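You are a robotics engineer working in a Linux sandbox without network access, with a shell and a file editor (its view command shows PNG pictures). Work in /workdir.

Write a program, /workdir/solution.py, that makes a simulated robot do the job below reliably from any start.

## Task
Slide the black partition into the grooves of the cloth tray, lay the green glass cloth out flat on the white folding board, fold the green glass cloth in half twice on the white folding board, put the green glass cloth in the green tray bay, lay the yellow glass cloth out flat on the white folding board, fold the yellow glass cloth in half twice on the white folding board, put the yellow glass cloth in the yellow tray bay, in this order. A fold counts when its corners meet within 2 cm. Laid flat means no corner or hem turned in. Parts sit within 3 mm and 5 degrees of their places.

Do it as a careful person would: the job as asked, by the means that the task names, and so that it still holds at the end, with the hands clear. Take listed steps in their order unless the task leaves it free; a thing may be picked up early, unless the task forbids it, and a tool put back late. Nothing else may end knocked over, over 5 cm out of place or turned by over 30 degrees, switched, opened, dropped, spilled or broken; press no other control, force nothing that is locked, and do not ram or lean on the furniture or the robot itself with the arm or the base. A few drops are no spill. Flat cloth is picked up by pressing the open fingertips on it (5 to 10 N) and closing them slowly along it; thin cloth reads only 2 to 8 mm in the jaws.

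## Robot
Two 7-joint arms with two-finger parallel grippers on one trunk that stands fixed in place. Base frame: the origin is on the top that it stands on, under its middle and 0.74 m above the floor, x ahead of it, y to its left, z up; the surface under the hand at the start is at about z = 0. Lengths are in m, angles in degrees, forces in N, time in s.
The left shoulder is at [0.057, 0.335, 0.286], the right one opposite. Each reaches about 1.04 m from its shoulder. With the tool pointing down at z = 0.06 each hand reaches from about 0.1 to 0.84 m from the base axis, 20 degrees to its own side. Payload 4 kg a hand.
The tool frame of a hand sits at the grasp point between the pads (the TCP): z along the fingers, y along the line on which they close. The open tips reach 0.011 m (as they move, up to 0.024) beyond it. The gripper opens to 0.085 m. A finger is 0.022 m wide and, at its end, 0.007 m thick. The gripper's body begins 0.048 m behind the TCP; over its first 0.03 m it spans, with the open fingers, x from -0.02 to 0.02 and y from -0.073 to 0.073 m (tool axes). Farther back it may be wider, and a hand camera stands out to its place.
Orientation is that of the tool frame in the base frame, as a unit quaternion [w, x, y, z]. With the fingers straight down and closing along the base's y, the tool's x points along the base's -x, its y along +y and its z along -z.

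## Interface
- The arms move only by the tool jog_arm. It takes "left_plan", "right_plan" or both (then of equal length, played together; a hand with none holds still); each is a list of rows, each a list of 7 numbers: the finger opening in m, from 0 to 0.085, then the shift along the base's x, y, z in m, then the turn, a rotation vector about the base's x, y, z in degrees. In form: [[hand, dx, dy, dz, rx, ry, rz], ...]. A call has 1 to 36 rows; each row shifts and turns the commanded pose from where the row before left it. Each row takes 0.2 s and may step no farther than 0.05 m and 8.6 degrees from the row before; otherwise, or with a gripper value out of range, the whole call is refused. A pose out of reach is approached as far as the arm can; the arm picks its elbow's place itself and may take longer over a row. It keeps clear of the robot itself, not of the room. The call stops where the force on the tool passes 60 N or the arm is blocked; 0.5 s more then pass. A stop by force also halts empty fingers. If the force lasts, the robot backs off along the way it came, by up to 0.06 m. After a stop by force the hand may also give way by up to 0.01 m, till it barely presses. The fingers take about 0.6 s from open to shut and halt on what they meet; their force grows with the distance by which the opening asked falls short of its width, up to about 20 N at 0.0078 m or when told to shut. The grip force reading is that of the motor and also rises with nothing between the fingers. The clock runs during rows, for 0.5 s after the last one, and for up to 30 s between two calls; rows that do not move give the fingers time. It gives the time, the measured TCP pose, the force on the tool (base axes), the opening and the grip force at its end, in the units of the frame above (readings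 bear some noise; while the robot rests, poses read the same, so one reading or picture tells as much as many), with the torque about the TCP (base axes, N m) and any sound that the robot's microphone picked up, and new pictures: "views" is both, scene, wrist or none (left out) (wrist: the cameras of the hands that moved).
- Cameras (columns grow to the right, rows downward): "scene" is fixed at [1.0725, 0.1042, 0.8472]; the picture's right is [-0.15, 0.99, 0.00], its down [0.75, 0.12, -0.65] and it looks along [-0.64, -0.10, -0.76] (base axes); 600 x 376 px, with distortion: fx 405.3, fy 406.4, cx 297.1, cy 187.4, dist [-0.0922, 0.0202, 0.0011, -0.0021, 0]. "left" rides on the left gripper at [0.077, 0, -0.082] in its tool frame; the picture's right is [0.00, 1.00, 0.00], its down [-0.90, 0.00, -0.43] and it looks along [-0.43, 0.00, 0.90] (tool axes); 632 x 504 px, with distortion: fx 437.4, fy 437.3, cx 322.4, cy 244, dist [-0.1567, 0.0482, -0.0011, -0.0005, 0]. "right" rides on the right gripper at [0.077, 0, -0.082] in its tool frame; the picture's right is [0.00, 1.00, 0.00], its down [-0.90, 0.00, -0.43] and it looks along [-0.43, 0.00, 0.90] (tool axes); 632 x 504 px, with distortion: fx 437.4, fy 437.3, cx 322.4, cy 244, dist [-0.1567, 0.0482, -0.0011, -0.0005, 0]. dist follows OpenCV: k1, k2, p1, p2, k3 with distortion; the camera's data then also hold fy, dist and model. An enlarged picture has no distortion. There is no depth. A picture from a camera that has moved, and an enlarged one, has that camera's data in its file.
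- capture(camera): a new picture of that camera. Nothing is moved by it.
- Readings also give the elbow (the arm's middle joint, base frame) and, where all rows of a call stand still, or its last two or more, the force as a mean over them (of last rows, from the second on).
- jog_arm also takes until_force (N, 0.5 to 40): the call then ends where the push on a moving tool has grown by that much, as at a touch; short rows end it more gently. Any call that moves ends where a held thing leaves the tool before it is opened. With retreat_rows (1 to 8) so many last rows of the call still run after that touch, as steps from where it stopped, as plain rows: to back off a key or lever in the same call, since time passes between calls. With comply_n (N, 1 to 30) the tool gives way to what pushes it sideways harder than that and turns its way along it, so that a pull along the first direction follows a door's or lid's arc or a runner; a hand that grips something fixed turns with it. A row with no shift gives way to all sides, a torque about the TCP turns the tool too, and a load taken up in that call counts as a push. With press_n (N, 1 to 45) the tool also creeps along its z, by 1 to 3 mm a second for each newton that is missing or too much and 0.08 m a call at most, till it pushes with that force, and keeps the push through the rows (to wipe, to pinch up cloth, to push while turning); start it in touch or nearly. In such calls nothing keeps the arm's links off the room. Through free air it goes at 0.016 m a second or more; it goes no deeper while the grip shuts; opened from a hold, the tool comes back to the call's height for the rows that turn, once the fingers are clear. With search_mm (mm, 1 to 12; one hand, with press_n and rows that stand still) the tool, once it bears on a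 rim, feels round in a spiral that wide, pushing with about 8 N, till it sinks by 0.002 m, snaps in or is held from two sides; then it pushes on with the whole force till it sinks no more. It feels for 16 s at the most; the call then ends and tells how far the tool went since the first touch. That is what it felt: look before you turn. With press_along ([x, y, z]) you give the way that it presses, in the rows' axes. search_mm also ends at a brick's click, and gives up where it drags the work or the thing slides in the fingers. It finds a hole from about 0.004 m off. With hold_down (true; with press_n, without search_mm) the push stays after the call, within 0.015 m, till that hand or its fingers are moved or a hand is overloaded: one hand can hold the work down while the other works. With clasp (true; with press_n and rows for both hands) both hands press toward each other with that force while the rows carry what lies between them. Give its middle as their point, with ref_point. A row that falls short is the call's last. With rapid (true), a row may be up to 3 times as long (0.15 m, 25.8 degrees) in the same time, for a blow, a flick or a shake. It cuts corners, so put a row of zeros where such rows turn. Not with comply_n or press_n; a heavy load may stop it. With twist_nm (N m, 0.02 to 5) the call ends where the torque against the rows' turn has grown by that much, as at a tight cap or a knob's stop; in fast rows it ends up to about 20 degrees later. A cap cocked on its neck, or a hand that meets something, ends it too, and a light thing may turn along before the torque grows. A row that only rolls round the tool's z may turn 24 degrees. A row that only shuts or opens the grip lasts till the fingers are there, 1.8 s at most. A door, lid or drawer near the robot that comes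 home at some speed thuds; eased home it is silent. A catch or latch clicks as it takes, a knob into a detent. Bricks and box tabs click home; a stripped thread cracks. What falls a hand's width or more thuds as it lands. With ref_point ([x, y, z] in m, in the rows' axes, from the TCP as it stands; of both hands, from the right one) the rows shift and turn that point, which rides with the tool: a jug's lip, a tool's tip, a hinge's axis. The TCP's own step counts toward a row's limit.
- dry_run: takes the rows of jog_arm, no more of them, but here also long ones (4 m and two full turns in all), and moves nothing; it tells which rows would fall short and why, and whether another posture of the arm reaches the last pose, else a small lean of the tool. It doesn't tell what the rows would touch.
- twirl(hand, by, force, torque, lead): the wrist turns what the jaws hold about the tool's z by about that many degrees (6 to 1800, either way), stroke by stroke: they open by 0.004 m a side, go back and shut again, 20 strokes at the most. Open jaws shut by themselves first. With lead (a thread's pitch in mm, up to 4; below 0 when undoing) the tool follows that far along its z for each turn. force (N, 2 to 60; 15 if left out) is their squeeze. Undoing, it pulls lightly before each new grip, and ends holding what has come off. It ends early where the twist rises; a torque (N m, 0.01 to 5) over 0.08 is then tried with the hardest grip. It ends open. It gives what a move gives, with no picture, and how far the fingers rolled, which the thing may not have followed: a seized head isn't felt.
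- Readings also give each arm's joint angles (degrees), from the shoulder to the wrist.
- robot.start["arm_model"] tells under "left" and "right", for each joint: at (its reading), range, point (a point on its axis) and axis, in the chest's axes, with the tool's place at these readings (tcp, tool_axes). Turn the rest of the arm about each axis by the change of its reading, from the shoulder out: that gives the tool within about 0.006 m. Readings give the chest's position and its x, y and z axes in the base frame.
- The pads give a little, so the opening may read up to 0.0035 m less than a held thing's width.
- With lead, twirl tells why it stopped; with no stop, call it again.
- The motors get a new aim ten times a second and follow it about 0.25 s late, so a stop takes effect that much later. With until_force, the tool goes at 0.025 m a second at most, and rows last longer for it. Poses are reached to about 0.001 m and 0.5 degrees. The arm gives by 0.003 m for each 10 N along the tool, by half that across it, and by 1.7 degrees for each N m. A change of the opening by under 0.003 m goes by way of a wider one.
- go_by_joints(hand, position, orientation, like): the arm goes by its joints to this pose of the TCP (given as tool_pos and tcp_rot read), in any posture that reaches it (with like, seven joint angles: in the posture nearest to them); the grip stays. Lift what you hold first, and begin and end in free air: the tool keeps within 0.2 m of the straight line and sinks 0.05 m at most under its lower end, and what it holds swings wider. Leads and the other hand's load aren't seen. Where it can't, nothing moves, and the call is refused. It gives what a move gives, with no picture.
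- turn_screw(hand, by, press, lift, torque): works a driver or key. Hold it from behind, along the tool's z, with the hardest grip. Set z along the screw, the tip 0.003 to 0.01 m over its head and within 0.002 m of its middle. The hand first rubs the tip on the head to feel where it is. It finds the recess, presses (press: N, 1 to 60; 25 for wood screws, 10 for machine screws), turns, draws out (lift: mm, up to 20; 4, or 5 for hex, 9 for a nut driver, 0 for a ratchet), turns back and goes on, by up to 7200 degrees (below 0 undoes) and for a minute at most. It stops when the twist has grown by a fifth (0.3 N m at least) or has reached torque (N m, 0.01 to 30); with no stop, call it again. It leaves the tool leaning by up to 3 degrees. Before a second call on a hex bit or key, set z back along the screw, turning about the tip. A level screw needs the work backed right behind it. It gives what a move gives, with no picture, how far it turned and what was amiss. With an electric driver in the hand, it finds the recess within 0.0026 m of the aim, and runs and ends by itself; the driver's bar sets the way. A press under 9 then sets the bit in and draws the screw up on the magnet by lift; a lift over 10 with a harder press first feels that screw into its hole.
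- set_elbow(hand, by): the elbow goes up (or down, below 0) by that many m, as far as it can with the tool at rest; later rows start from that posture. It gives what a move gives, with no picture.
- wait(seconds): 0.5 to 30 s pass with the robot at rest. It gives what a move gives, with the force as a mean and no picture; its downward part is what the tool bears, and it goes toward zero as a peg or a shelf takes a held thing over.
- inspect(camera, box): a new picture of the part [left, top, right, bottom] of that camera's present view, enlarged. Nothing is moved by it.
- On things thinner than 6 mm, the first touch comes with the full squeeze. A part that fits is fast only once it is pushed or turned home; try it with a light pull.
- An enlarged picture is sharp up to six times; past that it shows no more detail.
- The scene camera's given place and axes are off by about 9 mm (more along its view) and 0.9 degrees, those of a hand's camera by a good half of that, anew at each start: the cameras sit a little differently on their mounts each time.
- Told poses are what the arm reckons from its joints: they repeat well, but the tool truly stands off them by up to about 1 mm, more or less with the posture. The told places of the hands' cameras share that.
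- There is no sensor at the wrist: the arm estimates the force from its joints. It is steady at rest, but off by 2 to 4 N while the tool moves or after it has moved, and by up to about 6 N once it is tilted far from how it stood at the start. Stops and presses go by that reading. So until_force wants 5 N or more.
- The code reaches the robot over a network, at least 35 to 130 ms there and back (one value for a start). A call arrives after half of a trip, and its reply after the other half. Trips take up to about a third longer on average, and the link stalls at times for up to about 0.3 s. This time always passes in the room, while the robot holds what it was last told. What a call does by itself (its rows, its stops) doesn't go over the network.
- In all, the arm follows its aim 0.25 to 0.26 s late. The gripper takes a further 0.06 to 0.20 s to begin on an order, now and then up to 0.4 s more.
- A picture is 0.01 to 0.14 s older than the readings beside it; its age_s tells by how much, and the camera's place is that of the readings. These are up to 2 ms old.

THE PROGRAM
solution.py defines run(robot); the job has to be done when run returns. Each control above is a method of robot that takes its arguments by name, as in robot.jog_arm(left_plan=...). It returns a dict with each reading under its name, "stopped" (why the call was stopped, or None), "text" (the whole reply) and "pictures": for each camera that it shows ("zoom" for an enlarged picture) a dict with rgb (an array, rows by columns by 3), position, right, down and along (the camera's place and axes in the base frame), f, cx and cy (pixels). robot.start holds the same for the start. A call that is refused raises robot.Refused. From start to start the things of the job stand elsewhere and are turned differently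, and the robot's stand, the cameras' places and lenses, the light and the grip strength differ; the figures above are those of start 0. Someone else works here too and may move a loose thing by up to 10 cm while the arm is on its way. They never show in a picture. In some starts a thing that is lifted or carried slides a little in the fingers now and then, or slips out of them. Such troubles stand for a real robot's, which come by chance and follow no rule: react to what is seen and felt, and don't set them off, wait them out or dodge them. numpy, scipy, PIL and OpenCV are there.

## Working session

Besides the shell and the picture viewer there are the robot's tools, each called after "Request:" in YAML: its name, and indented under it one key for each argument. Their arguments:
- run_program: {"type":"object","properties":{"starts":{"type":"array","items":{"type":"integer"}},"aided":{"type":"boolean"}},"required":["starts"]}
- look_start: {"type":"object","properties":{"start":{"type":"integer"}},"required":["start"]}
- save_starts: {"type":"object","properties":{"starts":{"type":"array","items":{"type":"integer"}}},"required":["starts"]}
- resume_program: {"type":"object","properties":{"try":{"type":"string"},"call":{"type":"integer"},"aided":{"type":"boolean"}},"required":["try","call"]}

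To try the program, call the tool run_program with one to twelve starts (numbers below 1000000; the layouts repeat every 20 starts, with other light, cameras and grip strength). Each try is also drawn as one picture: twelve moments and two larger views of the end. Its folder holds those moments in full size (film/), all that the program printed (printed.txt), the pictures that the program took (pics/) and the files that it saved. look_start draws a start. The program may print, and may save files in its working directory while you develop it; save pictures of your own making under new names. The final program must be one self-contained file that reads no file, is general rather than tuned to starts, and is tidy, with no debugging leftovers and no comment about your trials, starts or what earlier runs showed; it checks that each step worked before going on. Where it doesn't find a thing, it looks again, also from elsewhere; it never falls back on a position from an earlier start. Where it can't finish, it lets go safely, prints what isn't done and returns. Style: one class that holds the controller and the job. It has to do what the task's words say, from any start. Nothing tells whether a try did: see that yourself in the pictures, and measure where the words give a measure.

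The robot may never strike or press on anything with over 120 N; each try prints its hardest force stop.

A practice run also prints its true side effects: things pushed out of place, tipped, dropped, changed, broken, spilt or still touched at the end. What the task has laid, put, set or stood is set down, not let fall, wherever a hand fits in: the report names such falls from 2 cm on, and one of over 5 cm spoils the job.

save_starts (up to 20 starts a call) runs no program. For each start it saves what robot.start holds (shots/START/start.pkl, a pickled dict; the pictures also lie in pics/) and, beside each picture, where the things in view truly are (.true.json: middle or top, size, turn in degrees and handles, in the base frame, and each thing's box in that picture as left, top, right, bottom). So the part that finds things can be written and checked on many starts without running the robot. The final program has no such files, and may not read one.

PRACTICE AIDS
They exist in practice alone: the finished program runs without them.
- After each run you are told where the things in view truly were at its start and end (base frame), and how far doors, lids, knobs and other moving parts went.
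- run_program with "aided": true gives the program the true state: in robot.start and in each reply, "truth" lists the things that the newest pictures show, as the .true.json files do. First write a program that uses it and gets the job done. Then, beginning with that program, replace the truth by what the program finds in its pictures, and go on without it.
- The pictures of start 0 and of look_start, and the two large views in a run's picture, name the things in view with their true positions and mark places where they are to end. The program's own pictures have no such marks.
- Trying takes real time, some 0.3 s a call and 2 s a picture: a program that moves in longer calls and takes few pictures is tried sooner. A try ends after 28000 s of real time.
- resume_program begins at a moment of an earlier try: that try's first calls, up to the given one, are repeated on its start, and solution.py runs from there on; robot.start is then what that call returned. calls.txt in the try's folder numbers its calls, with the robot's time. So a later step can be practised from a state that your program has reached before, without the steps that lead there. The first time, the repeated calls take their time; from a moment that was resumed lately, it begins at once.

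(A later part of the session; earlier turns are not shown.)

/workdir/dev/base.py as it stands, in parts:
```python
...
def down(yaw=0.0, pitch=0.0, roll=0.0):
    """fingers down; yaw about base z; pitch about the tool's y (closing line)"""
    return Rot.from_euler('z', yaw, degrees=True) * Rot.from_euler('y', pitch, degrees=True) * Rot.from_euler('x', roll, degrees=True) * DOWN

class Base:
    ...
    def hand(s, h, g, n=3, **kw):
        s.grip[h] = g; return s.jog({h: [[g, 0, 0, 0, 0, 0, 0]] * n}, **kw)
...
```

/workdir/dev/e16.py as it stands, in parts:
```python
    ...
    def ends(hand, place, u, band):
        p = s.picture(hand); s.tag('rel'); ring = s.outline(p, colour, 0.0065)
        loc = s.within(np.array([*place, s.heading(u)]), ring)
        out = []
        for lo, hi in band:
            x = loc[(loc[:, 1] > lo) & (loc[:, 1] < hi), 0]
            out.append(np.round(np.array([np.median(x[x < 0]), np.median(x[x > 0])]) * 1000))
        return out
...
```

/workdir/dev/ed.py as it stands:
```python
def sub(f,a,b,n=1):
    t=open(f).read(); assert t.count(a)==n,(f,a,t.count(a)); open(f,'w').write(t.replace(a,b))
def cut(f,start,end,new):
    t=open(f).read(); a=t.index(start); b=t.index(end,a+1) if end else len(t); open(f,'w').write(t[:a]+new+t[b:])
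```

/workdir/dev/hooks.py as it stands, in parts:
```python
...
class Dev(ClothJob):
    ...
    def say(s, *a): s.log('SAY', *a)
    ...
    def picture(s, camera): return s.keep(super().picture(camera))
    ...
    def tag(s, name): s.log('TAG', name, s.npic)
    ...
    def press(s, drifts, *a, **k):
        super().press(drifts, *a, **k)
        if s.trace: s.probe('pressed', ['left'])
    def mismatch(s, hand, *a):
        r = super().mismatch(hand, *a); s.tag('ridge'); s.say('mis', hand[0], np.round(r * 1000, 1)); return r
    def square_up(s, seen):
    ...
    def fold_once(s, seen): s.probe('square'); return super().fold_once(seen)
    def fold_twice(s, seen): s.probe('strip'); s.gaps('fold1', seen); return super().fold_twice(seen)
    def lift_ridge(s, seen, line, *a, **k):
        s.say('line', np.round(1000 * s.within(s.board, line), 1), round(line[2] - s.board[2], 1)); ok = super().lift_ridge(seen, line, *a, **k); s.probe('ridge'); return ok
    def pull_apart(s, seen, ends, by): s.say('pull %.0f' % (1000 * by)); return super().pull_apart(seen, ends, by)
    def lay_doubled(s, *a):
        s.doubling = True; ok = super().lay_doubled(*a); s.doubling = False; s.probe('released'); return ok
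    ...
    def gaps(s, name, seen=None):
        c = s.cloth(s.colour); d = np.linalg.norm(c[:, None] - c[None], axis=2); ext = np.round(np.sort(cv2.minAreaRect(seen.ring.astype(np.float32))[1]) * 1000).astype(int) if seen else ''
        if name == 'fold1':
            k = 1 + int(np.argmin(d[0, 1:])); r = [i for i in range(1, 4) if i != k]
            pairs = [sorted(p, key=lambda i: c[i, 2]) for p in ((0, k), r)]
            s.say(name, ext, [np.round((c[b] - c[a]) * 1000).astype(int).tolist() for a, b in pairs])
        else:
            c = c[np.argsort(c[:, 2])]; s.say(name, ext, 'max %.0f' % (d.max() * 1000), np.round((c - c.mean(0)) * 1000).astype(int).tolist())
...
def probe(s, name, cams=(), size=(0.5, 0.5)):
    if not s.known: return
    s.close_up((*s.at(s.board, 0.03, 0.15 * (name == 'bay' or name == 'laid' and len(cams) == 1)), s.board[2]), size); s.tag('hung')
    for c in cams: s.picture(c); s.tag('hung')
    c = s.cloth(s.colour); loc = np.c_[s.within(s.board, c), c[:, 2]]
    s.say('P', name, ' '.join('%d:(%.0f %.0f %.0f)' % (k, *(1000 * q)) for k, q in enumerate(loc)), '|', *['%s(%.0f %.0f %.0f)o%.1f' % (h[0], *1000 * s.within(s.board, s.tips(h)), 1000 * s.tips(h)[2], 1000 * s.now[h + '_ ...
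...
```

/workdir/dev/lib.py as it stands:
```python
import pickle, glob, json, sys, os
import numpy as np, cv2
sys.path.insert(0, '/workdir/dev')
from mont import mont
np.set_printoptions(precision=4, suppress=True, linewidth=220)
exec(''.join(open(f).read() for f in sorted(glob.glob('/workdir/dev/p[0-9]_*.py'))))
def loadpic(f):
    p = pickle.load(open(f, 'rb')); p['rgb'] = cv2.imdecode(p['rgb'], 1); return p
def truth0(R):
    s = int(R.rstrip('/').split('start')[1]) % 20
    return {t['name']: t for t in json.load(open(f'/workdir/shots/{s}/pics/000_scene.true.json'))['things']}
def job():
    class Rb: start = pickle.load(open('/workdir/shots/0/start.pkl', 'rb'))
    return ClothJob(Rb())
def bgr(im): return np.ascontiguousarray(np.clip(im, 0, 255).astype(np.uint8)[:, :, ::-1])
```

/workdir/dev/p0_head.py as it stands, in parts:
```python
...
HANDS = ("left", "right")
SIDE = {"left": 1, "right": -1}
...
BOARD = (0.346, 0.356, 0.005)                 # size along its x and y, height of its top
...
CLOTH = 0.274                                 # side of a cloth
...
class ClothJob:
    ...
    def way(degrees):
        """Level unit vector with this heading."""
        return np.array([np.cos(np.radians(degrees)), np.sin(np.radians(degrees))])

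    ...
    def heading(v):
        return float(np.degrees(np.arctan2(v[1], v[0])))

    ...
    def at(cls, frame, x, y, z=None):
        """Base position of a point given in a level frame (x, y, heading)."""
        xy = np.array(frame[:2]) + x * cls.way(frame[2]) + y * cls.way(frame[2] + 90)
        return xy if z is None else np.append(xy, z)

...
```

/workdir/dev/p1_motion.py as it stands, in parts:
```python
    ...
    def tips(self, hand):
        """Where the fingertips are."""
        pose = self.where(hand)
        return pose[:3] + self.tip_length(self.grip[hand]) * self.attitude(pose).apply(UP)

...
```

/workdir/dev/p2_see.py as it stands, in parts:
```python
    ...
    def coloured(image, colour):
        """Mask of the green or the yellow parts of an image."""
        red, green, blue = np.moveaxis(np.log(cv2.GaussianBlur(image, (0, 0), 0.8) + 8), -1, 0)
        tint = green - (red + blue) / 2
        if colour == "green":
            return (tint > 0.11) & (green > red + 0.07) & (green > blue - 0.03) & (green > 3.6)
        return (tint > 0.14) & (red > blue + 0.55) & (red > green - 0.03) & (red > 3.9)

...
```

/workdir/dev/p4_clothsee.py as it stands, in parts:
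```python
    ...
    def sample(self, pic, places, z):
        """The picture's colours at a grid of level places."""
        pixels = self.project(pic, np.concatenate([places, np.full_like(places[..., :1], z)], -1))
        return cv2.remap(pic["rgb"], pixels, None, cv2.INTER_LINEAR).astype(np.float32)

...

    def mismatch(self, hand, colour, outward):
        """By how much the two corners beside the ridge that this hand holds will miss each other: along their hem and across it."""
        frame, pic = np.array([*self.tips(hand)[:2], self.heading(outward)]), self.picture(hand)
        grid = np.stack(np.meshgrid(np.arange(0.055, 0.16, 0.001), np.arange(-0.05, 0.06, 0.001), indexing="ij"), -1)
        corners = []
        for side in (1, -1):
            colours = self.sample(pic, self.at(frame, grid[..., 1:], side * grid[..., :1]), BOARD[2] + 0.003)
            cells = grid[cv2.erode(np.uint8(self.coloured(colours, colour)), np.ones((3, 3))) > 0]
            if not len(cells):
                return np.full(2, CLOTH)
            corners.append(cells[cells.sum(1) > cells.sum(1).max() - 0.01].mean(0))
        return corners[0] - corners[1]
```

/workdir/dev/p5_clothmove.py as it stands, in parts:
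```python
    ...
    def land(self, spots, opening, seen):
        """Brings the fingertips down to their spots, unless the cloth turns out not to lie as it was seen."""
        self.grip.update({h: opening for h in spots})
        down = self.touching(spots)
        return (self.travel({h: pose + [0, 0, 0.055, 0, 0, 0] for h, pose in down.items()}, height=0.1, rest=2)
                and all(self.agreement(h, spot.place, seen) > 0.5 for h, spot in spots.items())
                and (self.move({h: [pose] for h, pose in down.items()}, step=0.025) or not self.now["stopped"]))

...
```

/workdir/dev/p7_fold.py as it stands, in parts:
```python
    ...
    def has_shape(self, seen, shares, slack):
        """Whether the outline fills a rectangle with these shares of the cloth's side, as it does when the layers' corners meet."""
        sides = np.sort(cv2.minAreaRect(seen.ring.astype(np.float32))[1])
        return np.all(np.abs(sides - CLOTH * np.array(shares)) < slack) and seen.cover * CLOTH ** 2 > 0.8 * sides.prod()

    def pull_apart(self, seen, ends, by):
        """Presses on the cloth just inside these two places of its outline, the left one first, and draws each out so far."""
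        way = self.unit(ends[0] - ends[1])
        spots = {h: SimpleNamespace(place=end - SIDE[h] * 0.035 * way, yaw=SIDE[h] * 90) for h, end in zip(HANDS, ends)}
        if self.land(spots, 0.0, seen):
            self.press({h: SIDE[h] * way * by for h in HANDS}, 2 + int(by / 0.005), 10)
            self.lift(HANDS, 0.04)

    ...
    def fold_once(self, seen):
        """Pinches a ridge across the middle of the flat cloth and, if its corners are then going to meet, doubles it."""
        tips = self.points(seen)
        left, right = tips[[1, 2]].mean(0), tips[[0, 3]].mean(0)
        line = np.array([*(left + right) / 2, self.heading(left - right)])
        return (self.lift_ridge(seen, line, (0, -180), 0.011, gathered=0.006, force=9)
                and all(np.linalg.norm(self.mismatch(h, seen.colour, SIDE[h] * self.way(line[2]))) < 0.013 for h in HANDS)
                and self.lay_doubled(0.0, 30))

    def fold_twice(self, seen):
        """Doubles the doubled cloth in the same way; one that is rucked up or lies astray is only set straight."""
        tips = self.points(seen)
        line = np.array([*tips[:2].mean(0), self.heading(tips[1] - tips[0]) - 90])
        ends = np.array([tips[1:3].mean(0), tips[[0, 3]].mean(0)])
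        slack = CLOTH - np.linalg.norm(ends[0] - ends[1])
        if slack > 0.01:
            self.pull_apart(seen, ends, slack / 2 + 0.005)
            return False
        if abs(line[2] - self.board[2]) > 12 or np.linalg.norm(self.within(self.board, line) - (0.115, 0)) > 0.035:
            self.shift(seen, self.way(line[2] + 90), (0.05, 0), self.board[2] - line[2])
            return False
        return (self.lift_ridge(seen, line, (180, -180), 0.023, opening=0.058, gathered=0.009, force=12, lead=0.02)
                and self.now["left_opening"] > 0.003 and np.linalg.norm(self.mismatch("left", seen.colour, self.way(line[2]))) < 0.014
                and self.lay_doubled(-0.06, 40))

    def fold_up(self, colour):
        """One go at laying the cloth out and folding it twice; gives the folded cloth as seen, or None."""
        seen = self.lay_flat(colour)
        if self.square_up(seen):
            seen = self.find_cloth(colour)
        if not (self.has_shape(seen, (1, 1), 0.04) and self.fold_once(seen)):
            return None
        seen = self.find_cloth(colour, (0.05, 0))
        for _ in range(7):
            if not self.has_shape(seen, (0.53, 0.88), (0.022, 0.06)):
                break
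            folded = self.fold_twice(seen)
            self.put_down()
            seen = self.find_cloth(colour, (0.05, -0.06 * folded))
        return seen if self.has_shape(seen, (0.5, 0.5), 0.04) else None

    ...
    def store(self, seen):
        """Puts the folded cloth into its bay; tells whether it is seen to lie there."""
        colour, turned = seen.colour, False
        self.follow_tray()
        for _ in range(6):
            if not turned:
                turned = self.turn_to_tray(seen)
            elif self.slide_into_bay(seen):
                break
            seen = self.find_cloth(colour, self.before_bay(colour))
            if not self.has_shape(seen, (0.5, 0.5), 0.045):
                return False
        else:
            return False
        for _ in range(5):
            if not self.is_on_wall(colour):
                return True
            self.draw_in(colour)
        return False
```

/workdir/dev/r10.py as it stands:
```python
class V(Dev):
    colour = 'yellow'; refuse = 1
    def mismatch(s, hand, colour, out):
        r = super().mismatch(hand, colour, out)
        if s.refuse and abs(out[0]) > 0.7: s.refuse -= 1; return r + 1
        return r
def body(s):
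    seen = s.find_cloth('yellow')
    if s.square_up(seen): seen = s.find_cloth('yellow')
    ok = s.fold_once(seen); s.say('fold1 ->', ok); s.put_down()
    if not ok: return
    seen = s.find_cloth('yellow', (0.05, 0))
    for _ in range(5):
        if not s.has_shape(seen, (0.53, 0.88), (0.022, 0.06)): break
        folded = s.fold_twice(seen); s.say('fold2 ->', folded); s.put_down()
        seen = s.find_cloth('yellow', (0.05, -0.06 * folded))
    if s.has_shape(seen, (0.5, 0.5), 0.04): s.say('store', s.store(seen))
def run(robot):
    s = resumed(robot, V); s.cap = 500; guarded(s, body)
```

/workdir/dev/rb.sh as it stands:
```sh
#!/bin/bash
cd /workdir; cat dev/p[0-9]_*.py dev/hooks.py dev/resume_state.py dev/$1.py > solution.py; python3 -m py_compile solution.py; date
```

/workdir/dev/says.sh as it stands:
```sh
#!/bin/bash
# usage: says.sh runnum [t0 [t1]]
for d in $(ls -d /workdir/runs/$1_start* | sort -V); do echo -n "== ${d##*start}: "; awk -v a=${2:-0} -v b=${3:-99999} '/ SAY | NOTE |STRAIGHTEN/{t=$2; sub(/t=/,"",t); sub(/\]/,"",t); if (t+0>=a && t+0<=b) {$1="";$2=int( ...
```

```bash
cd /workdir/dev; cat p2_see.py p3_part.py
```

```text
    # ---------------------------------------------------------------- pictures

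    @staticmethod
    def axes(pic):
        return np.stack([pic["right"], pic["down"], pic["along"]], 1)

    @classmethod
    def remounted(cls, pic, error):
        """The picture with its told place and axes corrected by the error of the camera's mount."""
        u, _, v = np.linalg.svd(pic["told"][1])
        axes = u @ v @ Rotation.from_rotvec(error[3:]).as_matrix()
        return dict(pic, position=pic["told"][0] + u @ v @ error[:3], right=axes[:, 0], down=axes[:, 1], along=axes[:, 2])

    def calibrated(self, pic, camera):
        pic = {"fy": pic["f"], "dist": np.zeros(5), **pic, "camera": camera, "told": (pic["position"], self.axes(pic)),
               "opening": self.now.get(camera + "_opening")}
        return self.remounted(pic, self.mount[camera])

    def picture(self, camera):
        return self.calibrated(self.robot.capture(camera=camera)["pictures"][camera], camera)

    def close_up(self, frame, size, whole=None):
        """An enlarged picture of a level rectangle: by the scene camera, or by the one that has just taken this whole picture."""
        whole = whole or self.calibrated(self.robot.start["pictures"]["scene"], "scene")
        pixels = np.clip(self.project(whole, self.rectangle(frame, size, 0.0)), 0, whole["rgb"].shape[1::-1])
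        box = [int(v) for v in (*pixels.min(0), *pixels.max(0))]
        return self.calibrated(self.robot.inspect(camera=whole["camera"], box=box)["pictures"]["zoom"], whole["camera"])

    def view_pose(self, hand, target, height, yaw, slant=15.0):
        """Where the hand has to be for its camera, at this height, to see the target slanting down."""
        camera = np.append(target[:2] - self.way(yaw) * height * np.tan(np.radians(slant)), height)
        upright = self.pose((0, 0, 0), yaw)
        return self.in_reach(hand, self.pose(camera - self.attitude(upright).apply(CAMERA), yaw))

    def view(self, hand, target, height, yaw, slant=15.0):
        self.grip[hand] = OPEN
        self.travel({hand: self.view_pose(hand, target, height, yaw, slant)}, rest=2)
        return self.picture(hand)

    def survey(self):
        """Pictures of the table: by the scene camera, then by the hands' cameras from several places."""
        self.park()
        yield self.picture("scene")
        for hand, spots in (("left", ((0.47, 0.13), (0.46, 0.44), (0.33, 0.2))), ("right", ((0.5, -0.22), (0.33, -0.2)))):
            for spot in spots:
                yield self.view(hand, np.array(spot), 0.55, SIDE[hand] * 5, 17)

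    def search(self, finder, name):
        for pic in self.survey():
            found = finder(pic)
            if found is not None:
                return found
        raise RuntimeError("the %s was not found" % name)

    @classmethod
    def project(cls, pic, points):
        local = (np.asarray(points, float) - pic["position"]) @ cls.axes(pic)
        x, y = np.moveaxis(local[..., :2] / np.maximum(local[..., 2:], 1e-6), -1, 0)
        k1, k2, p1, p2, k3 = pic["dist"]
        r2 = np.minimum(x * x + y * y, 2.0)
        gain = 1 + r2 * (k1 + r2 * (k2 + r2 * k3))
        u = x * gain + 2 * p1 * x * y + p2 * (r2 + 2 * x * x)
        v = y * gain + p1 * (r2 + 2 * y * y) + 2 * p2 * x * y
        return np.stack([pic["cx"] + pic["f"] * u, pic["cy"] + pic["fy"] * v], -1).astype(np.float32)

    @staticmethod
    def unhidden(pic, pixels):
        """Which pixels lie in the picture and are not covered by the camera's own fingers."""
        u, v = pixels[..., 0], pixels[..., 1]
        rows, columns = pic["rgb"].shape[:2]
        inside = (u > 2) & (u < columns - 3) & (v > 2) & (v < rows - 3)
        if pic["camera"] == "scene":
            return inside
        beyond_tips = v < pic["cy"] + (0.12 if pic["opening"] > 0.08 else 0.03) * pic["f"]
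        return inside & (beyond_tips | (np.abs(u - pic["cx"]) < (3.9 * pic["opening"] - 0.06) * pic["f"]))

    @classmethod
    def top_view(cls, pic, box, z, cell):
        """The picture as a map of the level z (rows along x, columns along y), and which cells it shows."""
        x, y = np.meshgrid(np.arange(box[0], box[1], cell), np.arange(box[2], box[3], cell), indexing="ij")
        pixels = cls.project(pic, np.stack([x, y, np.full_like(x, z)], -1))
        return cv2.remap(pic["rgb"], pixels, None, cv2.INTER_LINEAR).astype(np.float32), cls.unhidden(pic, pixels)

    @staticmethod
    def coloured(image, colour):
        """Mask of the green or the yellow parts of an image."""
        red, green, blue = np.moveaxis(np.log(cv2.GaussianBlur(image, (0, 0), 0.8) + 8), -1, 0)
        tint = green - (red + blue) / 2
        if colour == "green":
            return (tint > 0.11) & (green > red + 0.07) & (green > blue - 0.03) & (green > 3.6)
        return (tint > 0.14) & (red > blue + 0.55) & (red > green - 0.03) & (red > 3.9)

    @classmethod
    def rectangles(cls, mask, box, cell, clean):
        """For each patch of a map: its frame (y along the longer side), length, width and how well it fills them."""
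        mask = cv2.morphologyEx(mask.astype(np.uint8), cv2.MORPH_OPEN, np.ones((int(clean / cell) | 1,) * 2))
        for contour in cv2.findContours(mask, cv2.RETR_EXTERNAL, cv2.CHAIN_APPROX_SIMPLE)[0]:
            corners = cv2.boxPoints(cv2.minAreaRect(contour))[:, ::-1] * cell + [box[0], box[2]]
            short, long = sorted((corners[1] - corners[0], corners[2] - corners[1]), key=np.linalg.norm)
            length, width = np.linalg.norm(long), np.linalg.norm(short)
            frame = np.array([*corners.mean(0), cls.wrap(cls.heading(long) - 90, 180)])
            yield frame, length, width, cv2.contourArea(contour) * cell ** 2 / max(length * width, 1e-9)

    def spot_board(self, pic):
        image, shown = self.top_view(pic, TABLE, BOARD[2], 0.004)
        white = image.min(2) * shown
        for share in (0.7, 0.8, 0.6):
            for frame, length, width, fill in self.rectangles(white > share * np.percentile(white, 96), TABLE, 0.004, 0.06):
                if 0.32 < width and length < 0.39 and fill > 0.85:
                    return np.array([*frame[:2], self.wrap(frame[2], 90)])
        return None

    def spot_tray(self, pic):
        """The tray's frame; its x points to the green bay."""
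        image, shown = self.top_view(pic, TABLE, TRAY_FLOOR, 0.003)
        labels = [[frame for frame, length, width, fill in self.rectangles(self.coloured(image, c) & shown, TABLE, 0.003, 0.009)
                   if 0.1 < width and length < 0.19 and fill > 0.82] for c in ("green", "yellow")]
        for green in labels[0]:
            for yellow in labels[1]:
                apart = green[:2] - yellow[:2]
                if abs(np.linalg.norm(apart) - 2 * BAY_OFFSET) < 0.03:
                    return np.array([*(green[:2] + yellow[:2]) / 2, self.heading(apart)])
        return None

    def dark_patches(self, pic, z):
        """Frames of the dark grey patches of the partition's size that the left hand reaches, the likeliest first."""
        image, shown = self.top_view(pic, TABLE, z, 0.002)
        red, green, blue = np.moveaxis(image + 1, -1, 0)
        table = shown & (blue > 1.2 * red)
        if not table.any():
            return []
        grey = shown & (blue / red < 0.89 * np.median((blue / red)[table])) & (blue > 0.6 * green)
        found = []
        for darkness in (0.55, 0.85):
            dark = cv2.morphologyEx(np.uint8(grey & (blue < darkness * np.median(blue[table]))), cv2.MORPH_CLOSE, np.ones((3, 3)))
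            for frame, length, width, fill in self.rectangles(dark, TABLE, 0.002, 0.006):
                known = any(np.linalg.norm(frame[:2] - other[:2]) < 0.015 for _, other in found)
                if 0.16 < length < 0.27 and width < 0.11 and fill > 0.5 and frame[0] > 0.15 and frame[1] > -0.15 and not known:
                    found.append((abs(length - PARTITION[1]) + 0.3 * abs(width - PARTITION[2]) - 0.05 * fill, frame))
        return [frame for _, frame in sorted(found, key=lambda patch: patch[0])]

    # ---------------------------------------------------------------- fitting outlines

    @staticmethod
    def contrast(pic, kind):
        """An image in which a thing of this kind is brighter than what surrounds it."""
        red, green, blue = np.moveaxis(pic["rgb"].astype(np.float32), -1, 0)
        return {"white": red, "label": green - np.minimum(red, blue), "black": -100 * np.log(blue + 30)}[kind]

    @classmethod
    def outer_edges(cls, pic, frame, size, kind):
        """The outline of a box on the table; each edge is (one end, other end, way out, kind of contrast)."""
        edges = []
        for k in range(4):
            out = np.append(cls.way(frame[2] + 90 * k), 0)
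            top, foot = cls.rectangle(frame, size, size[2]), cls.rectangle(frame, size, 0.0)
            corners = foot if size[2] > 0.01 and (pic["position"] - top[k]) @ out > 0 else top
            edges.append((corners[k], corners[(k + 1) % 4], out, kind))
        return edges

    @classmethod
    def label_edges(cls, pic, tray, size=LABEL):
        return [edge for side in (1, -1) for edge in
                cls.outer_edges(pic, (*cls.at(tray, side * BAY_OFFSET, 0), tray[2]), (*size, TRAY_FLOOR), "label")]

    @classmethod
    def edge_rays(cls, pic, edge, span):
        """Rays (in the camera's axes) to where the picture shows this edge, at most span from where it should be."""
        a, b, out, kind = edge
        spots = a + np.linspace(0.06, 0.94, 25)[:, None] * (b - a)
        offsets = np.arange(-span, span + 1e-9, 0.00025)
        pixels = cls.project(pic, spots[:, None] + offsets[:, None] * out)
        profile = cv2.remap(cls.contrast(pic, kind), pixels, None, cv2.INTER_LINEAR)
        slope = -4 * np.gradient(cv2.GaussianBlur(profile, (0, 0), 2.5, sigmaY=0.01), axis=1)
        shown = cls.unhidden(pic, pixels)
        peak, row = (slope * shown).argmax(1), np.arange(len(spots))
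        k = np.clip(peak, 4, len(offsets) - 5)
        good = (k == peak) & (slope[row, k] > 5) & shown[row, k - 4] & shown[row, k + 4]
        before, top, after = (slope[row, k + d] for d in (-1, 0, 1))
        found = offsets[k] + 0.000125 * (before - after) / np.minimum(before - 2 * top + after, -1e-9)
        return ((spots + found[:, None] * out)[good] - pic["position"]) @ cls.axes(pic)

    @classmethod
    def fit(cls, model, guess, spread, spans):
        """Fits numbers so that the edges lie on the pictures; model(numbers) lists (picture, edges).

        Gives the numbers and the share of the expected edge points that agree with them."""
        numbers = guess = np.array(guess, float)

        def misses(x):
            rows = []
            for (pic, edges), found in zip(model(x), rays):
                for (a, b, _, _), ray in zip(edges, found):
                    normal = cls.unit(np.cross(a - pic["position"], b - a))
                    rows.append(ray @ cls.axes(pic).T @ normal / 0.0004)
            return np.concatenate(rows + [2 * (x - guess) / spread])

        for span in spans:
            rays = [[cls.edge_rays(pic, edge, span) for edge in edges] for pic, edges in model(numbers)]
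            result = least_squares(misses, numbers, x_scale=spread, loss="cauchy" if span < 0.01 else "soft_l1", max_nfev=25)
            numbers = result.x
        expected = sum(cls.unhidden(pic, cls.project(pic, a + np.linspace(0.06, 0.94, 25)[:, None] * (b - a))).sum()
                       for pic, edges in model(numbers) for a, b, _, _ in edges)
        return numbers, np.sum(np.abs(result.fun[:-len(guess)]) < 3) / max(expected, 20)

    def fit_tray(self, pic, guess):
        """The tray's frame, if the picture shows it near this guess."""
        frame, share = self.fit(lambda x: [(pic, self.label_edges(pic, x) + self.outer_edges(pic, x, TRAY, "white"))],
                                guess, np.array([0.05, 0.05, 10]), (0.012, 0.005, 0.002))
        return frame if share > 0.35 else None

    def follow_tray(self):
        """Checks that the tray is where it was measured, and finds it anew if it is not."""
        def measure(near):
            return self.fit_tray(self.close_up(near, (0.5, 0.3)) if self.overseen else self.view("left", near, 0.4, 90, 13), near)

        if self.load["left"] and not self.overseen:
            return
        frame = measure(self.tray)
        if frame is None:
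            guess = self.spot_tray(self.picture("scene"))
            if guess is None and any(self.load.values()):
                return
            guess = self.search(self.spot_tray, "cloth tray") if guess is None else guess
            frame = measure(guess)
            frame = guess if frame is None else frame
        if np.linalg.norm(frame[:2] - self.tray[:2]) > 0.004 or abs(frame[2] - self.tray[2]) > 1.5:
            self.tray = frame

    def table_edge(self, pic):
        """The board's x at which the table ends; None where the picture shows no end within reach."""
        xs = np.arange(BOARD[0] / 2 + 0.012, BOARD[0] / 2 + 0.12, 0.001)
        pixels = self.project(pic, [[self.at(self.board, x, y, 0.0) for x in xs] for y in np.linspace(-0.14, 0.14, 29)])
        strip = np.log(cv2.remap(pic["rgb"], pixels, None, cv2.INTER_LINEAR) + 8.0)
        hue = np.ma.median(np.ma.array(strip[..., 2] - strip[..., 0], mask=~self.unhidden(pic, pixels)), axis=0)
        change = np.ma.filled(np.abs(hue[6:] - hue[:-6]), 0)
        return xs[change.argmax() + 3] if change.max() > 0.2 else None

    def calibrate(self):
        """Finds the board, the tray and the table's far edge, and from several views the errors of the camera mounts.

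        Notes whether the scene camera oversees the board from the front, where the arms are not in its way."""
        board, tray = self.search(self.spot_board, "folding board"), self.search(self.spot_tray, "cloth tray")
        of_board = [self.view(hand, self.at(board, x, SIDE[hand] * y), height, SIDE[hand] * yaw) for hand in ("right", "left")
                    for x, y, height, yaw in ((-0.02, 0.1, 0.4, 90), (-0.04, -0.02, 0.36, 10), (-0.07, 0.16, 0.27, 10),
                                              (-0.12, 0.13, 0.26, 180), (-0.12, -0.05, 0.3, 180))]
        of_tray = [self.view("left", self.at(tray, x, y), height, yaw, 13)
                   for x, y, height, yaw in ((0.06, 0.04, 0.3, 180), (-0.04, -0.04, 0.3, 180), (0, 0.02, 0.4, 90))]

        def by_hands(x):
            seen = [self.remounted(p, x[:6] if p["camera"] == "left" else x[6:12]) for p in of_board + of_tray]
            return ([(p, self.outer_edges(p, x[12:15], (*x[18:20], BOARD[2]), "white")) for p in seen[:len(of_board)]]
                    + [(p, self.label_edges(p, x[15:18], x[20:22])) for p in seen[len(of_board):]])

        def by_scene(x):
            p = self.remounted(overview, x)
            return [(p, self.outer_edges(p, self.board, BOARD, "white") + self.label_edges(p, self.tray)
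                     + self.outer_edges(p, self.tray, TRAY, "white"))]

        guess = [*np.zeros(12), *self.refine(board, of_board, self.spot_board),
                 *self.refine(tray, of_tray, self.spot_tray), *BOARD[:2], *LABEL]
        spread = np.array(([0.004] * 3 + [0.008] * 3) * 2 + [0.05, 0.05, 10] * 2 + [0.003] * 4)
        x, share = self.fit(by_hands, guess, spread, (0.02, 0.01, 0.004, 0.002))
        if share < 0.75:
            return False
        self.mount["left"], self.mount["right"], self.board, self.tray = x[:6], x[6:12], x[12:15], x[15:18]
        ends = [x for x in (self.table_edge(self.remounted(p, self.mount[p["camera"]])) for p in of_board) if x is not None]
        self.edge = np.median(ends) if len(ends) > 1 else None
        self.park()
        overview = self.close_up((*(self.board[:2] * 0.62 + self.tray[:2] * 0.38), self.board[2]), (0.46, 0.7))
        spotted = self.spot_board(self.remounted(overview, np.zeros(6)))
        shift = np.zeros(2) if spotted is None else self.board[:2] - spotted[:2]
        guess = np.append(np.append(shift, 0) @ overview["told"][1], np.zeros(3))
        self.mount["scene"], share = self.fit(by_scene, guess, np.full(6, 0.02), (0.012, 0.006, 0.003))
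        self.overseen = share > 0.4 and overview["position"][0] > self.board[0]
        if share <= 0.4:
            self.mount["scene"] = guess
        return True

    @staticmethod
    def refine(frame, pictures, finder):
        """The middle one of the frames that these closer pictures give, if they give any."""
        return np.median([found for found in map(finder, pictures) if found is not None] or [frame], axis=0)

    # ---------------------------------------------------------------- the partition

    @classmethod
    def plate_edges(cls, pic, centre, turn):
        """The partition's outline as this picture shows it; turn gives its axes (thickness, length, height)."""
        normal, along, up = turn.as_matrix().T
        facing = np.sign((pic["position"] - centre) @ normal) * normal * PARTITION[0] / 2
        edges = []
        for out, reach, run in ((up, 2, along), (-up, 2, along), (along, 1, up), (-along, 1, up)):
            middle = centre + out * PARTITION[reach] / 2
            middle = middle - facing * np.sign((pic["position"] - middle) @ out)
            half = run * PARTITION[3 - reach] / 2
            edges.append((middle - half, middle + half, out, "black"))
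        return edges

    def fit_plate(self, pictures, frame, z, standing):
        """The partition near this frame and height: its frame, how far it is tilted from lying flat, and how well it fits."""
        def model(x):
            turn = Rotation.from_euler("yxz", [x[4], x[5], x[2]], degrees=True)
            return [(pic, self.plate_edges(pic, x[[0, 1, 3]], turn)) for pic in pictures]

        spread = np.array([0.03, 0.03, 10, *((1e-5, 1e-3, 1e-3) if standing else (0.01, 20, 5))])
        x, share = self.fit(model, [*frame, z, 0 if standing else 90, 0], spread, (0.02, 0.008, 0.003))
        return SimpleNamespace(frame=x[:3], tilt=np.hypot(x[4] - 90, x[5]), standing=standing, share=share)

    def face_views(self, frame):
        """Two pictures of the partition's face."""
        yaw = min(self.yaws("left", frame[2]), key=lambda y: abs(y - 170))
        return [self.view("left", self.at(frame, 0, y), 0.26, yaw, slant) for y, slant in ((0.03, 28), (-0.03, 20))]

    def measure_plate(self, guess):
        """The partition, standing or lying, if closer views show it near this frame."""
        views, plates = self.face_views(guess), []
        for z, standing in ((PARTITION[2] / 2 + min(self.walls_round(guess), TRAY_FLOOR), True), (0.008, False)):
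            near = [frame for pic in views for frame in self.dark_patches(pic, z) if np.linalg.norm(frame[:2] - guess[:2]) < 0.06]
            plates.append(self.fit_plate(views, (near + [guess])[0], z, standing))
        best = max(plates, key=lambda plate: plate.share + 0.1 * plate.standing)
        return best if best.share > (0.6 if best.standing else 0.85) or self.in_grooves(best) else None

    def find_partition(self):
        """Looks for the partition at the board's near edge, then all over the table."""
        def finder(pic):
            return next(filter(None, map(self.measure_plate, self.dark_patches(pic, PARTITION[2] / 3)[:2])), None)

        return finder(self.view("left", self.at(self.board, -BOARD[0] / 2, 0), 0.38, 180, 17)) or self.search(finder, "partition")

    def still_stands(self, pic, frame):
        """Whether the picture shows the partition's top edge where it was measured."""
        across = np.linspace(-0.004, 0.004, 17)
        strip = [[self.at(frame, x, y, PARTITION[2]) for x in across] for y in np.linspace(-0.05, 0.05, 60)]
        profile = np.median(cv2.remap(pic["rgb"].astype(np.float32), self.project(pic, strip), None, cv2.INTER_LINEAR), axis=0)
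        return np.abs(profile[3:] - profile[:-3]).sum(1).max() > 14

    def walls_round(self, frame):
        """The height of the tray's walls if this place lies within them."""
        return TRAY[2] if np.all(np.abs(self.within(self.tray, frame)) < np.array(TRAY[:2]) / 2) else 0.0

    def close_on_plate(self, centre):
        """Shuts the left hand on the partition's top edge and notes how it sits in the tool frame."""
        self.set_grip(["left"], 0.0, 4)
        tool = self.where("left")
        self.load["left"] = SimpleNamespace(cloth=False, centre=self.attitude(tool).inv().apply(centre - tool[:3]) * [1, 0, 1],
                                            turn=FINGERS_DOWN.inv() * Rotation.from_euler("z", -90, degrees=True))
        return self.holds("left")

    def take_standing(self, frame):
        """Draws the standing partition up out of its stand."""
        yaw = min(self.yaws("left", frame[2] + 90), key=lambda y: abs(y - 90))
        self.grip["left"] = 0.05
        return (self.travel({"left": self.pose(self.at(frame, 0.03, 0, 0.12), yaw)}, rest=2)
                and self.still_stands(self.picture("left"), frame)
                and self.move({"left": [self.pose(self.at(frame, 0, 0, 0.092), yaw)]}, rest=1)
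                and self.move({"left": [self.pose(self.at(frame, 0, 0, 0.053), yaw)]}, until_force=8)
                and self.close_on_plate(self.at(frame, 0, 0, PARTITION[2] / 2))
                and self.lift(["left"], 0.032 + self.walls_round(frame), step=0.012))

    def take_lying(self, plate):
        """Picks the lying partition up by its long edges and hands it to the left hand; a tilted one is first laid flat."""
        yaw = min(self.yaws("right", plate.frame[2] + 90), key=lambda y: abs(y + 90))
        place, self.grip["right"] = plate.frame[:2] - 0.06 * self.way(yaw), 0.074
        above, down = (self.by_tips("right", np.append(place, z), yaw, way=self.way(yaw)) for z in (0.04 + self.walls_round(plate.frame), -0.005))
        if not self.travel({"right": above}):
            return False
        self.move({"right": [down]}, step=0.005, until_force=6)
        self.lift(["right"], 0.0035 - GIVE * min(self.force("right")[2], 0))
        self.set_grip(["right"], 0.0, 3)
        self.load["right"] = SimpleNamespace(cloth=False)
        if not (0.04 < self.now["right_opening"] < 0.064 and self.lift(["right"], 0.025 + self.walls_round(plate.frame), step=0.012)):
            return False
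        if plate.tilt > 8 or self.now["right_opening"] < 0.055:
            self.move({"right": [self.pose(self.at(self.board, 0, 0.06, self.where("right")[2]), self.board[2] - 90)]}, step=0.03)
            return False
        centre, sideways = self.at(self.board, 0, 0, 0.065), self.way(self.board[2] + 90)
        giving, taking = self.pose(centre, self.board[2], 45 * sideways), self.pose(centre, self.board[2] + 180, -45 * sideways)
        giving[:3] -= self.attitude(giving).apply([-0.06, 0, self.tip_length(PARTITION[2]) - PARTITION[0] / 2])
        self.grip["left"] = 0.04
        if not (self.move({"right": [giving]}, step=0.03) and self.travel({"left": self.backed(taking, 0.075)})
                and self.holds("right") and self.move({"left": [self.backed(taking, 0.023)]}, until_force=10)
                and self.close_on_plate(centre)):
            return False
        self.set_grip(["right"], OPEN)
        self.load["right"] = None
        self.move({"right": [self.backed(giving, 0.06)]}, step=0.02)
        self.park()
        return self.move({"left": [self.pose(centre + 0.025 * UP, self.board[2] + 180)]}, step=0.02)

    def backed(self, pose, by):
        """This pose, drawn back along the fingers."""
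        return pose - np.append(by * self.attitude(pose).apply(UP), np.zeros(3))

    def check_hold(self):
        """Shows the held partition to the right camera and notes how it sits in the fingers now."""
        hold = self.load["left"]
        if not self.move({"left": [self.pose(self.at(self.board, 0.0, 0.03, 0.095), self.board[2] + 90)]}, step=0.035):
            return False
        tool, attitude = self.where("left"), self.attitude(self.where("left"))
        centre, turn = tool[:3] + attitude.apply(hold.centre), attitude * hold.turn
        self.grip["right"] = OPEN
        watch = self.pose((0, 0, 0), self.board[2] - 5, 28 * self.way(self.board[2]))
        watch[:3] = self.at(self.board, -0.26, 0.0, 0.25) - self.attitude(watch).apply(CAMERA)
        self.travel({"right": watch}, rest=2)
        pic = self.picture("right")
        self.park()

        along, normal, up = turn.apply([0, 1, 0]), turn.apply([1, 0, 0]), attitude.apply(-UP)

        def model(x):
            edges = self.plate_edges(pic, centre + x[0] * along + x[1] * up + x[3] * normal, turn * Rotation.from_euler("x", x[2], degrees=True))
            return [(pic, [(a + x[4] * out, b + x[4] * out, out, kind) for a, b, out, kind in edges])]

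        x, share = self.fit(model, np.zeros(5), np.array([0.02, 0.02, 15, 0.004, 0.003]), (0.02, 0.008, 0.003))
        slid, sunk, hold.tipped = x[:3] * (np.abs(x[:3]) > (0.0015, 0.004, 1)) * (share > 0.6)
        hold.centre = hold.centre + attitude.inv().apply(slid * along + sunk * up)
        hold.turn = hold.turn * Rotation.from_euler("x", hold.tipped, degrees=True)
        return self.holds("left")

    def over_grooves(self, bottom, shift=0.0):
        """The pose of the left hand that holds the partition in line with the grooves, its lower edge at this height."""
        frame, hold = np.array([*self.tray[:2], self.wrap(self.tray[2], 180)]), self.load["left"]
        attitude = Rotation.from_euler("z", frame[2], degrees=True) * hold.turn.inv()
        return self.as_pose(self.at(frame, 0, shift, bottom + PARTITION[2] / 2) - attitude.apply(hold.centre), attitude, 90)

    def slide_in(self, shift):
        """Lowers the held partition into the grooves; tells whether it went home."""
        self.follow_tray()
        self.lift(["left"], 0.02)
        if not self.move({"left": [self.over_grooves(TRAY[2] + 0.015)]}, step=0.035, rest=2):
            return False
        tray = self.fit_tray(self.picture("left"), self.tray)
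        if tray is None or not self.holds("left"):
            return False
        if np.linalg.norm(tray[:2] - self.tray[:2]) > 0.0015 or abs(tray[2] - self.tray[2]) > 0.6:
            self.tray = tray
        self.move({"left": [self.over_grooves(TRAY[2] + 0.004, shift)]}, step=0.02, rest=1)
        self.move({"left": [self.over_grooves(TRAY_FLOOR - 0.003, shift)]}, step=0.005, until_force=10)
        short = self.where("left")[2] - self.over_grooves(TRAY_FLOOR)[2]
        if short > 0.008 and self.holds("left"):
            self.lift(["left"], TRAY[2] + 0.02 - short, step=0.015)
        return short <= 0.008

    def in_grooves(self, plate):
        return (plate.standing and plate.share > 0.52 and np.all(np.abs(self.within(self.tray, plate.frame)) < (0.004, 0.008))
                and abs(self.wrap(plate.frame[2] - self.tray[2], 180)) < 3)

    def sits_in_grooves(self):
        return self.in_grooves(self.fit_plate(self.face_views(self.tray), self.tray, TRAY_FLOOR + PARTITION[2] / 2, True))

    def fit_partition(self):
        """One go at bringing the partition from wherever it is into the grooves; tells whether it is seen sitting there."""
        self.follow_tray()
        plate = self.find_partition()
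        if self.in_grooves(plate):
            return True
        if plate.standing and self.stand is None and not self.walls_round(plate.frame):
            self.stand = plate.frame
        if not (self.take_standing(plate.frame) if plate.standing else self.take_lying(plate)):
            return False
        shift = 0.0
        for go in range(5):
            if not self.check_hold():
                break
            shift -= 0.001 * np.sign(self.load["left"].tipped) * (go > 0)       # away from the end that met the wall
            if self.slide_in(shift):
                self.let_go(["left"], 0.03)
                if self.sits_in_grooves():
                    return True
                self.park()
                self.follow_tray()
                return self.sits_in_grooves()
        return False

    def set_plate_down(self, hand):
        """Lowers the partition, if this hand still has it, onto the board and lets go."""
        if self.holds(hand):
            here = self.where(hand)
            self.move({hand: [self.pose(self.at(self.board, 0, 0.03, max(here[2], 0.06)), here[3])]}, step=0.03)
            self.lift([hand], -self.where(hand)[2], step=0.005, until_force=6)
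            self.lift([hand], 0.001)
        self.let_go([hand], min(self.now[hand + "_opening"] + 0.025, OPEN))
```

```bash
cd /workdir/dev; mkdir -p old052; cp p[0-9]_*.py hooks.py old052/; cat > /tmp/x.py <<'EOF'
from ed import *
cut('p4_clothsee.py', '    def mismatch(self', None, '''    def ridge_corners(self, hand, colour, outward):
        """Where the two corners beside the ridge that this hand holds lie: how far along their hem from it, and how far outward."""
        frame, pic = np.array([*self.tips(hand)[:2], self.heading(outward)]), self.picture(hand)
        grid = np.stack(np.meshgrid(np.arange(0.055, 0.16, 0.001), np.arange(-0.05, 0.06, 0.001), indexing="ij"), -1)
        corners = []
        for side in (1, -1):
            colours = self.sample(pic, self.at(frame, grid[..., 1:], side * grid[..., :1]), BOARD[2] + 0.003)
            cells = grid[cv2.erode(np.uint8(self.coloured(colours, colour)), np.ones((3, 3))) > 0]
            corners.append(cells[cells.sum(1) > cells.sum(1).max() - 0.01].mean(0) if len(cells) else np.full(2, side * CLOTH))
        return np.array(corners)

    def will_meet(self, hand, colour, outward, slack, span=CLOTH):
        """Whether the corners beside the held ridge lie alike; if they are still farther apart than span, a layer has stayed down."""
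        corners = self.ridge_corners(hand, colour, outward)
        return np.linalg.norm(corners[0] - corners[1]) < slack and corners[:, 0].sum() < span

''')
sub('p7_fold.py', '''all(np.linalg.norm(self.mismatch(h, seen.colour, SIDE[h] * self.way(line[2]))) < 0.013 for h in HANDS)''',
 '''all(self.will_meet(h, seen.colour, SIDE[h] * self.way(line[2]), 0.013) for h in HANDS)''')
sub('p7_fold.py', '''                and self.now["left_opening"] > 0.003 and np.linalg.norm(self.mismatch("left", seen.colour, self.way(line[2]))) < 0.014
                and self.lay_doubled(-0.06, 40))''', '''                and self.will_meet("left", seen.colour, self.way(line[2]), 0.014, 0.202) and self.lay_doubled(-0.06, 40))''')
sub('p7_fold.py', 'def pull_apart(self, seen, ends, by):', 'def pull_apart(self, seen, ends, by, opening=0.0):')
sub('p7_fold.py', '''        if self.land(spots, 0.0, seen):
            self.press({h: SIDE[h] * way * by''', '''        if self.land(spots, opening, seen):
            self.press({h: SIDE[h] * way * by''')
sub('p7_fold.py', 'def fold_twice(self, seen):', 'def fold_twice(self, seen, leeway):')
sub('p7_fold.py', '''        slack = CLOTH - np.linalg.norm(ends[0] - ends[1])
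        if slack > 0.01:
            self.pull_apart(seen, ends, slack / 2 + 0.005)
''', '''        slack = CLOTH - np.linalg.norm(tips[[0, 2]] - tips[[1, 3]], axis=1).min()
        if slack > leeway:
            self.pull_apart(seen, ends, slack / 2 + 0.006, 0.08)
''')
sub('p7_fold.py', '''        for _ in range(7):
            if not self.has_shape(seen, (0.53, 0.88), (0.022, 0.06)):
                break
            folded = self.fold_twice(seen)''', '''        for go in range(7):
            if not self.has_shape(seen, (0.53, 0.88), (0.022, 0.06)):
                break
            folded = self.fold_twice(seen, 0.005 + 0.0012 * go)''')
sub('hooks.py', '''    def mismatch(s, hand, *a):
        r = super().mismatch(hand, *a); s.tag('ridge'); s.say('mis', hand[0], np.round(r * 1000, 1)); return r''',
'''    def ridge_corners(s, hand, *a):
        r = super().ridge_corners(hand, *a); s.tag('ridge'); s.say('mis', hand[0], np.round((r[0] - r[1]) * 1000, 1), 'span %.0f' % (1000 * r[:, 0].sum())); return r''')
sub('hooks.py', '''def fold_twice(s, seen): s.probe('strip'); s.gaps('fold1', seen); return super().fold_twice(seen)''', '''def fold_twice(s, seen, *a): s.probe('strip'); s.gaps('fold1', seen); return super().fold_twice(seen, *a)''')
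sub('hooks.py', '''def pull_apart(s, seen, ends, by): s.say('pull %.0f' % (1000 * by)); return super().pull_apart(seen, ends, by)''', '''def pull_apart(s, seen, ends, by, *a): s.say('pull %.0f' % (1000 * by)); return super().pull_apart(seen, ends, by, *a)''')
sub('r10.py', '''    def mismatch(s, hand, colour, out):
        r = super().mismatch(hand, colour, out)
        if s.refuse and abs(out[0]) > 0.7: s.refuse -= 1; return r + 1
        return r''', '''    def will_meet(s, hand, colour, out, *a):
        r = super().will_meet(hand, colour, out, *a)
        if s.refuse and abs(out[0]) > 0.7: s.refuse -= 1; return False
        return r''')
sub('r10.py', 'for _ in range(5):', 'for go in range(6):')
sub('r10.py', 's.fold_twice(seen)', 's.fold_twice(seen, 0.005 + 0.0012 * go)')
EOF
PYTHONPATH=. python3 /tmp/x.py && ./rb.sh r10; grep -n mismatch p*.py hooks.py
```

```text
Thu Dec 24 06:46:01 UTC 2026
```

Request:
resume_program:
  try: "038_start130"
  call: 137
  aided: true

```text
start 130: the program ran to its end; ended at 309 s after 56 calls; force stops 0; side effects: none; picture: runs/053_start130/film.png
truly, at the start (base frame, m): partition middle [0.27, 0.13, 0.03], turned 90.0 degrees; green glass cloth middle [0.563, -0.243, 0.016], its own corners [[0.557, -0.265, 0.001], [0.67, -0.226, 0.001], [0.556, -0.242, 0.003], [0.548, -0.232, 0.003]], 35% lying open; white folding board top [0.485, 0.105, 0.005], turned 90.0 degrees; green tray bay top [0.564, 0.415, 0.004], turned 90.0 degrees; yellow glass cloth middle [0.297, -0.211, 0.014], its own corners [[0.212, -0.188, 0.003], [0.322, -0.142, 0.001], [0.221, -0.256, 0.001], [0.202, -0.173, 0.001]], 30% lying open; yellow tray bay top [0.376, 0.415, 0.004], turned 90.0 degrees; cloth tray middle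 [0.47, 0.415, 0.018], turned 90.0 degrees
truly, at the end (base frame, m): partition middle [0.47, 0.416, 0.034], turned 90.0 degrees; green glass cloth middle [0.563, -0.243, 0.016], its own corners [[0.557, -0.265, 0.001], [0.67, -0.226, 0.001], [0.556, -0.242, 0.003], [0.548, -0.232, 0.003]], 35% lying open; white folding board top [0.485, 0.105, 0.005], turned 90.0 degrees; green tray bay top [0.564, 0.415, 0.004], turned 90.0 degrees; yellow glass cloth middle [0.531, 0.11, 0.01], its own corners [[0.568, -0.04, 0.007], [0.598, 0.236, 0.012], [0.599, 0.237, 0.006], [0.564, -0.025, 0.006]], 47% lying open; yellow tray bay top [0.376, 0.415, 0.004], turned 90.0 degrees
```

```bash
cd /workdir/dev; ./says.sh 053 | tr ';' '\n'; cat tags2.py; python3 tags2.py 4 420 look,ridge,hung 0 9999 053
```

```text
== 130:  232 y 0.99/1.0 [271 276 271 274] [1 1 1 3] [0.6 1. 1. 1. ] in [-4, -4, -4, -1]
 232 P flat 0:(149 -132 6) 1:(134 144 7) 2:(-148 137 6) 3:(-128 -135 6) |
 232 diag -14.9
 232 pull 12
 243 y 0.96/0.99 [272 274 269 273] [1 4 0 5] [0.6 1. 1. 1. ] in [-4, -5, -4, -2]
 243 P square 0:(148 -125 6) 1:(139 152 7) 2:(-140 134 6) 3:(-126 -135 7) |
 243 line [4.6 5.5] 92.2
 255 pinch l2.4 r2.4
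 256 P ridge 0:(115 -127 6) 1:(100 152 8) 2:(-102 139 6) 3:(-82 -133 9) | l(0 135 57)o2.4 r(9 -114 55)o2.4
 256 mis l [ 1.2 -5.3] span 190
 256 mis r [8.9 1. ] span 188
 264 P laid 0:(123 -145 8) 1:(120 136 12) 2:(124 134 7) 3:(114 -140 6) | l(1 126 15)o2.4 r(-0 -126 15)o2.4
 267 P released 0:(123 -145 8) 1:(120 136 12) 2:(124 134 7) 3:(114 -140 6) | l(-30 126 68)o22.4 r(-30 -126 67)o22.4
 267 fold1 -> True
 270 STRAIGHTEN go_ r
 275 y 0.49/0.53
 275 P strip 0:(123 -145 8) 1:(120 136 12) 2:(124 134 7) 3:(114 -140 6) |
 275 fold1 [144 283] [[9, -5, 2], [-4, 2, 5]]
 275 line [122.7 -5.1] 0.0
 296 pinch l6.8 r3.2
 297 P ridge 0:(110 -108 6) 1:(120 100 11) 2:(123 101 6) 3:(100 -108 6) | l(106 -5 55)o6.8 r(21 -6 58)o3.2
 297 mis l [ 2.6 10.8] span 198
 297 fold2 -> False
 309 y 0.43/0.47
 309 END

"""usage: tags2.py cols width tags t0 t1 runs...   top views for 'look' with true corners (size = height), raw pictures for the rest"""
from lib import *
J = job(); ims = []
cols, w, tags, t0, t1 = int(sys.argv[1]), int(sys.argv[2]), sys.argv[3].split(','), float(sys.argv[4]), float(sys.argv[5])
for R in sys.argv[6:]:
    R = '/workdir/runs/' + R
    for l in open(R + '/log.txt'):
        if ' TAG ' not in l: continue
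        name, n = l.split()[-2:]
        t = float(l.split('t=')[1].split(']')[0])
        if name not in tags or not t0 <= t <= t1: continue
        p = loadpic(R + '/p%03d.pkl' % int(n))
        if name.startswith('look'):
            J.board, J.tray = p['board'], p['tray']
            c = p['board'][:2] if p['camera'] == 'scene' else p['position'][:2] + J.way(p['poses'][p['camera']][3]) * p['position'][2] * 0.33
            box = (c[0] - 0.2, c[0] + 0.2, c[1] - 0.25, c[1] + 0.25); im = bgr(J.top_view(p, box, 0.005, 0.001)[0])
            px = lambda q: (int((q[1] - box[2]) * 1000), int((q[0] - box[0]) * 1000))
            for t in p['truth'] or []:
                for k, q in enumerate(t.get('own_corners', [])):
                    cv2.circle(im, px(q), 5, (255, 0, 255), 2); cv2.putText(im, str(k), (px(q)[0] + 6, px(q)[1]), 0, 0.6, (255, 0, 255), 2)
        else:
            im = bgr(p['rgb'])
        cv2.putText(im, '%s:%s t%.0f' % (R.split('start')[1], n, p['clock']), (3, 22), 0, 0.7, (0, 0, 255), 2); ims.append(im)
mont(ims, '/workdir/pics/m.png', cols, w)Traceback (most recent call last):
  File "/workdir/dev/tags2.py", line 7, in <module>
    for l in open(R + '/log.txt'):
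             ~~~~^^^^^^^^^^^^^^^^
FileNotFoundError: [Errno 2] No such file or directory: '/workdir/runs/053/log.txt'
```

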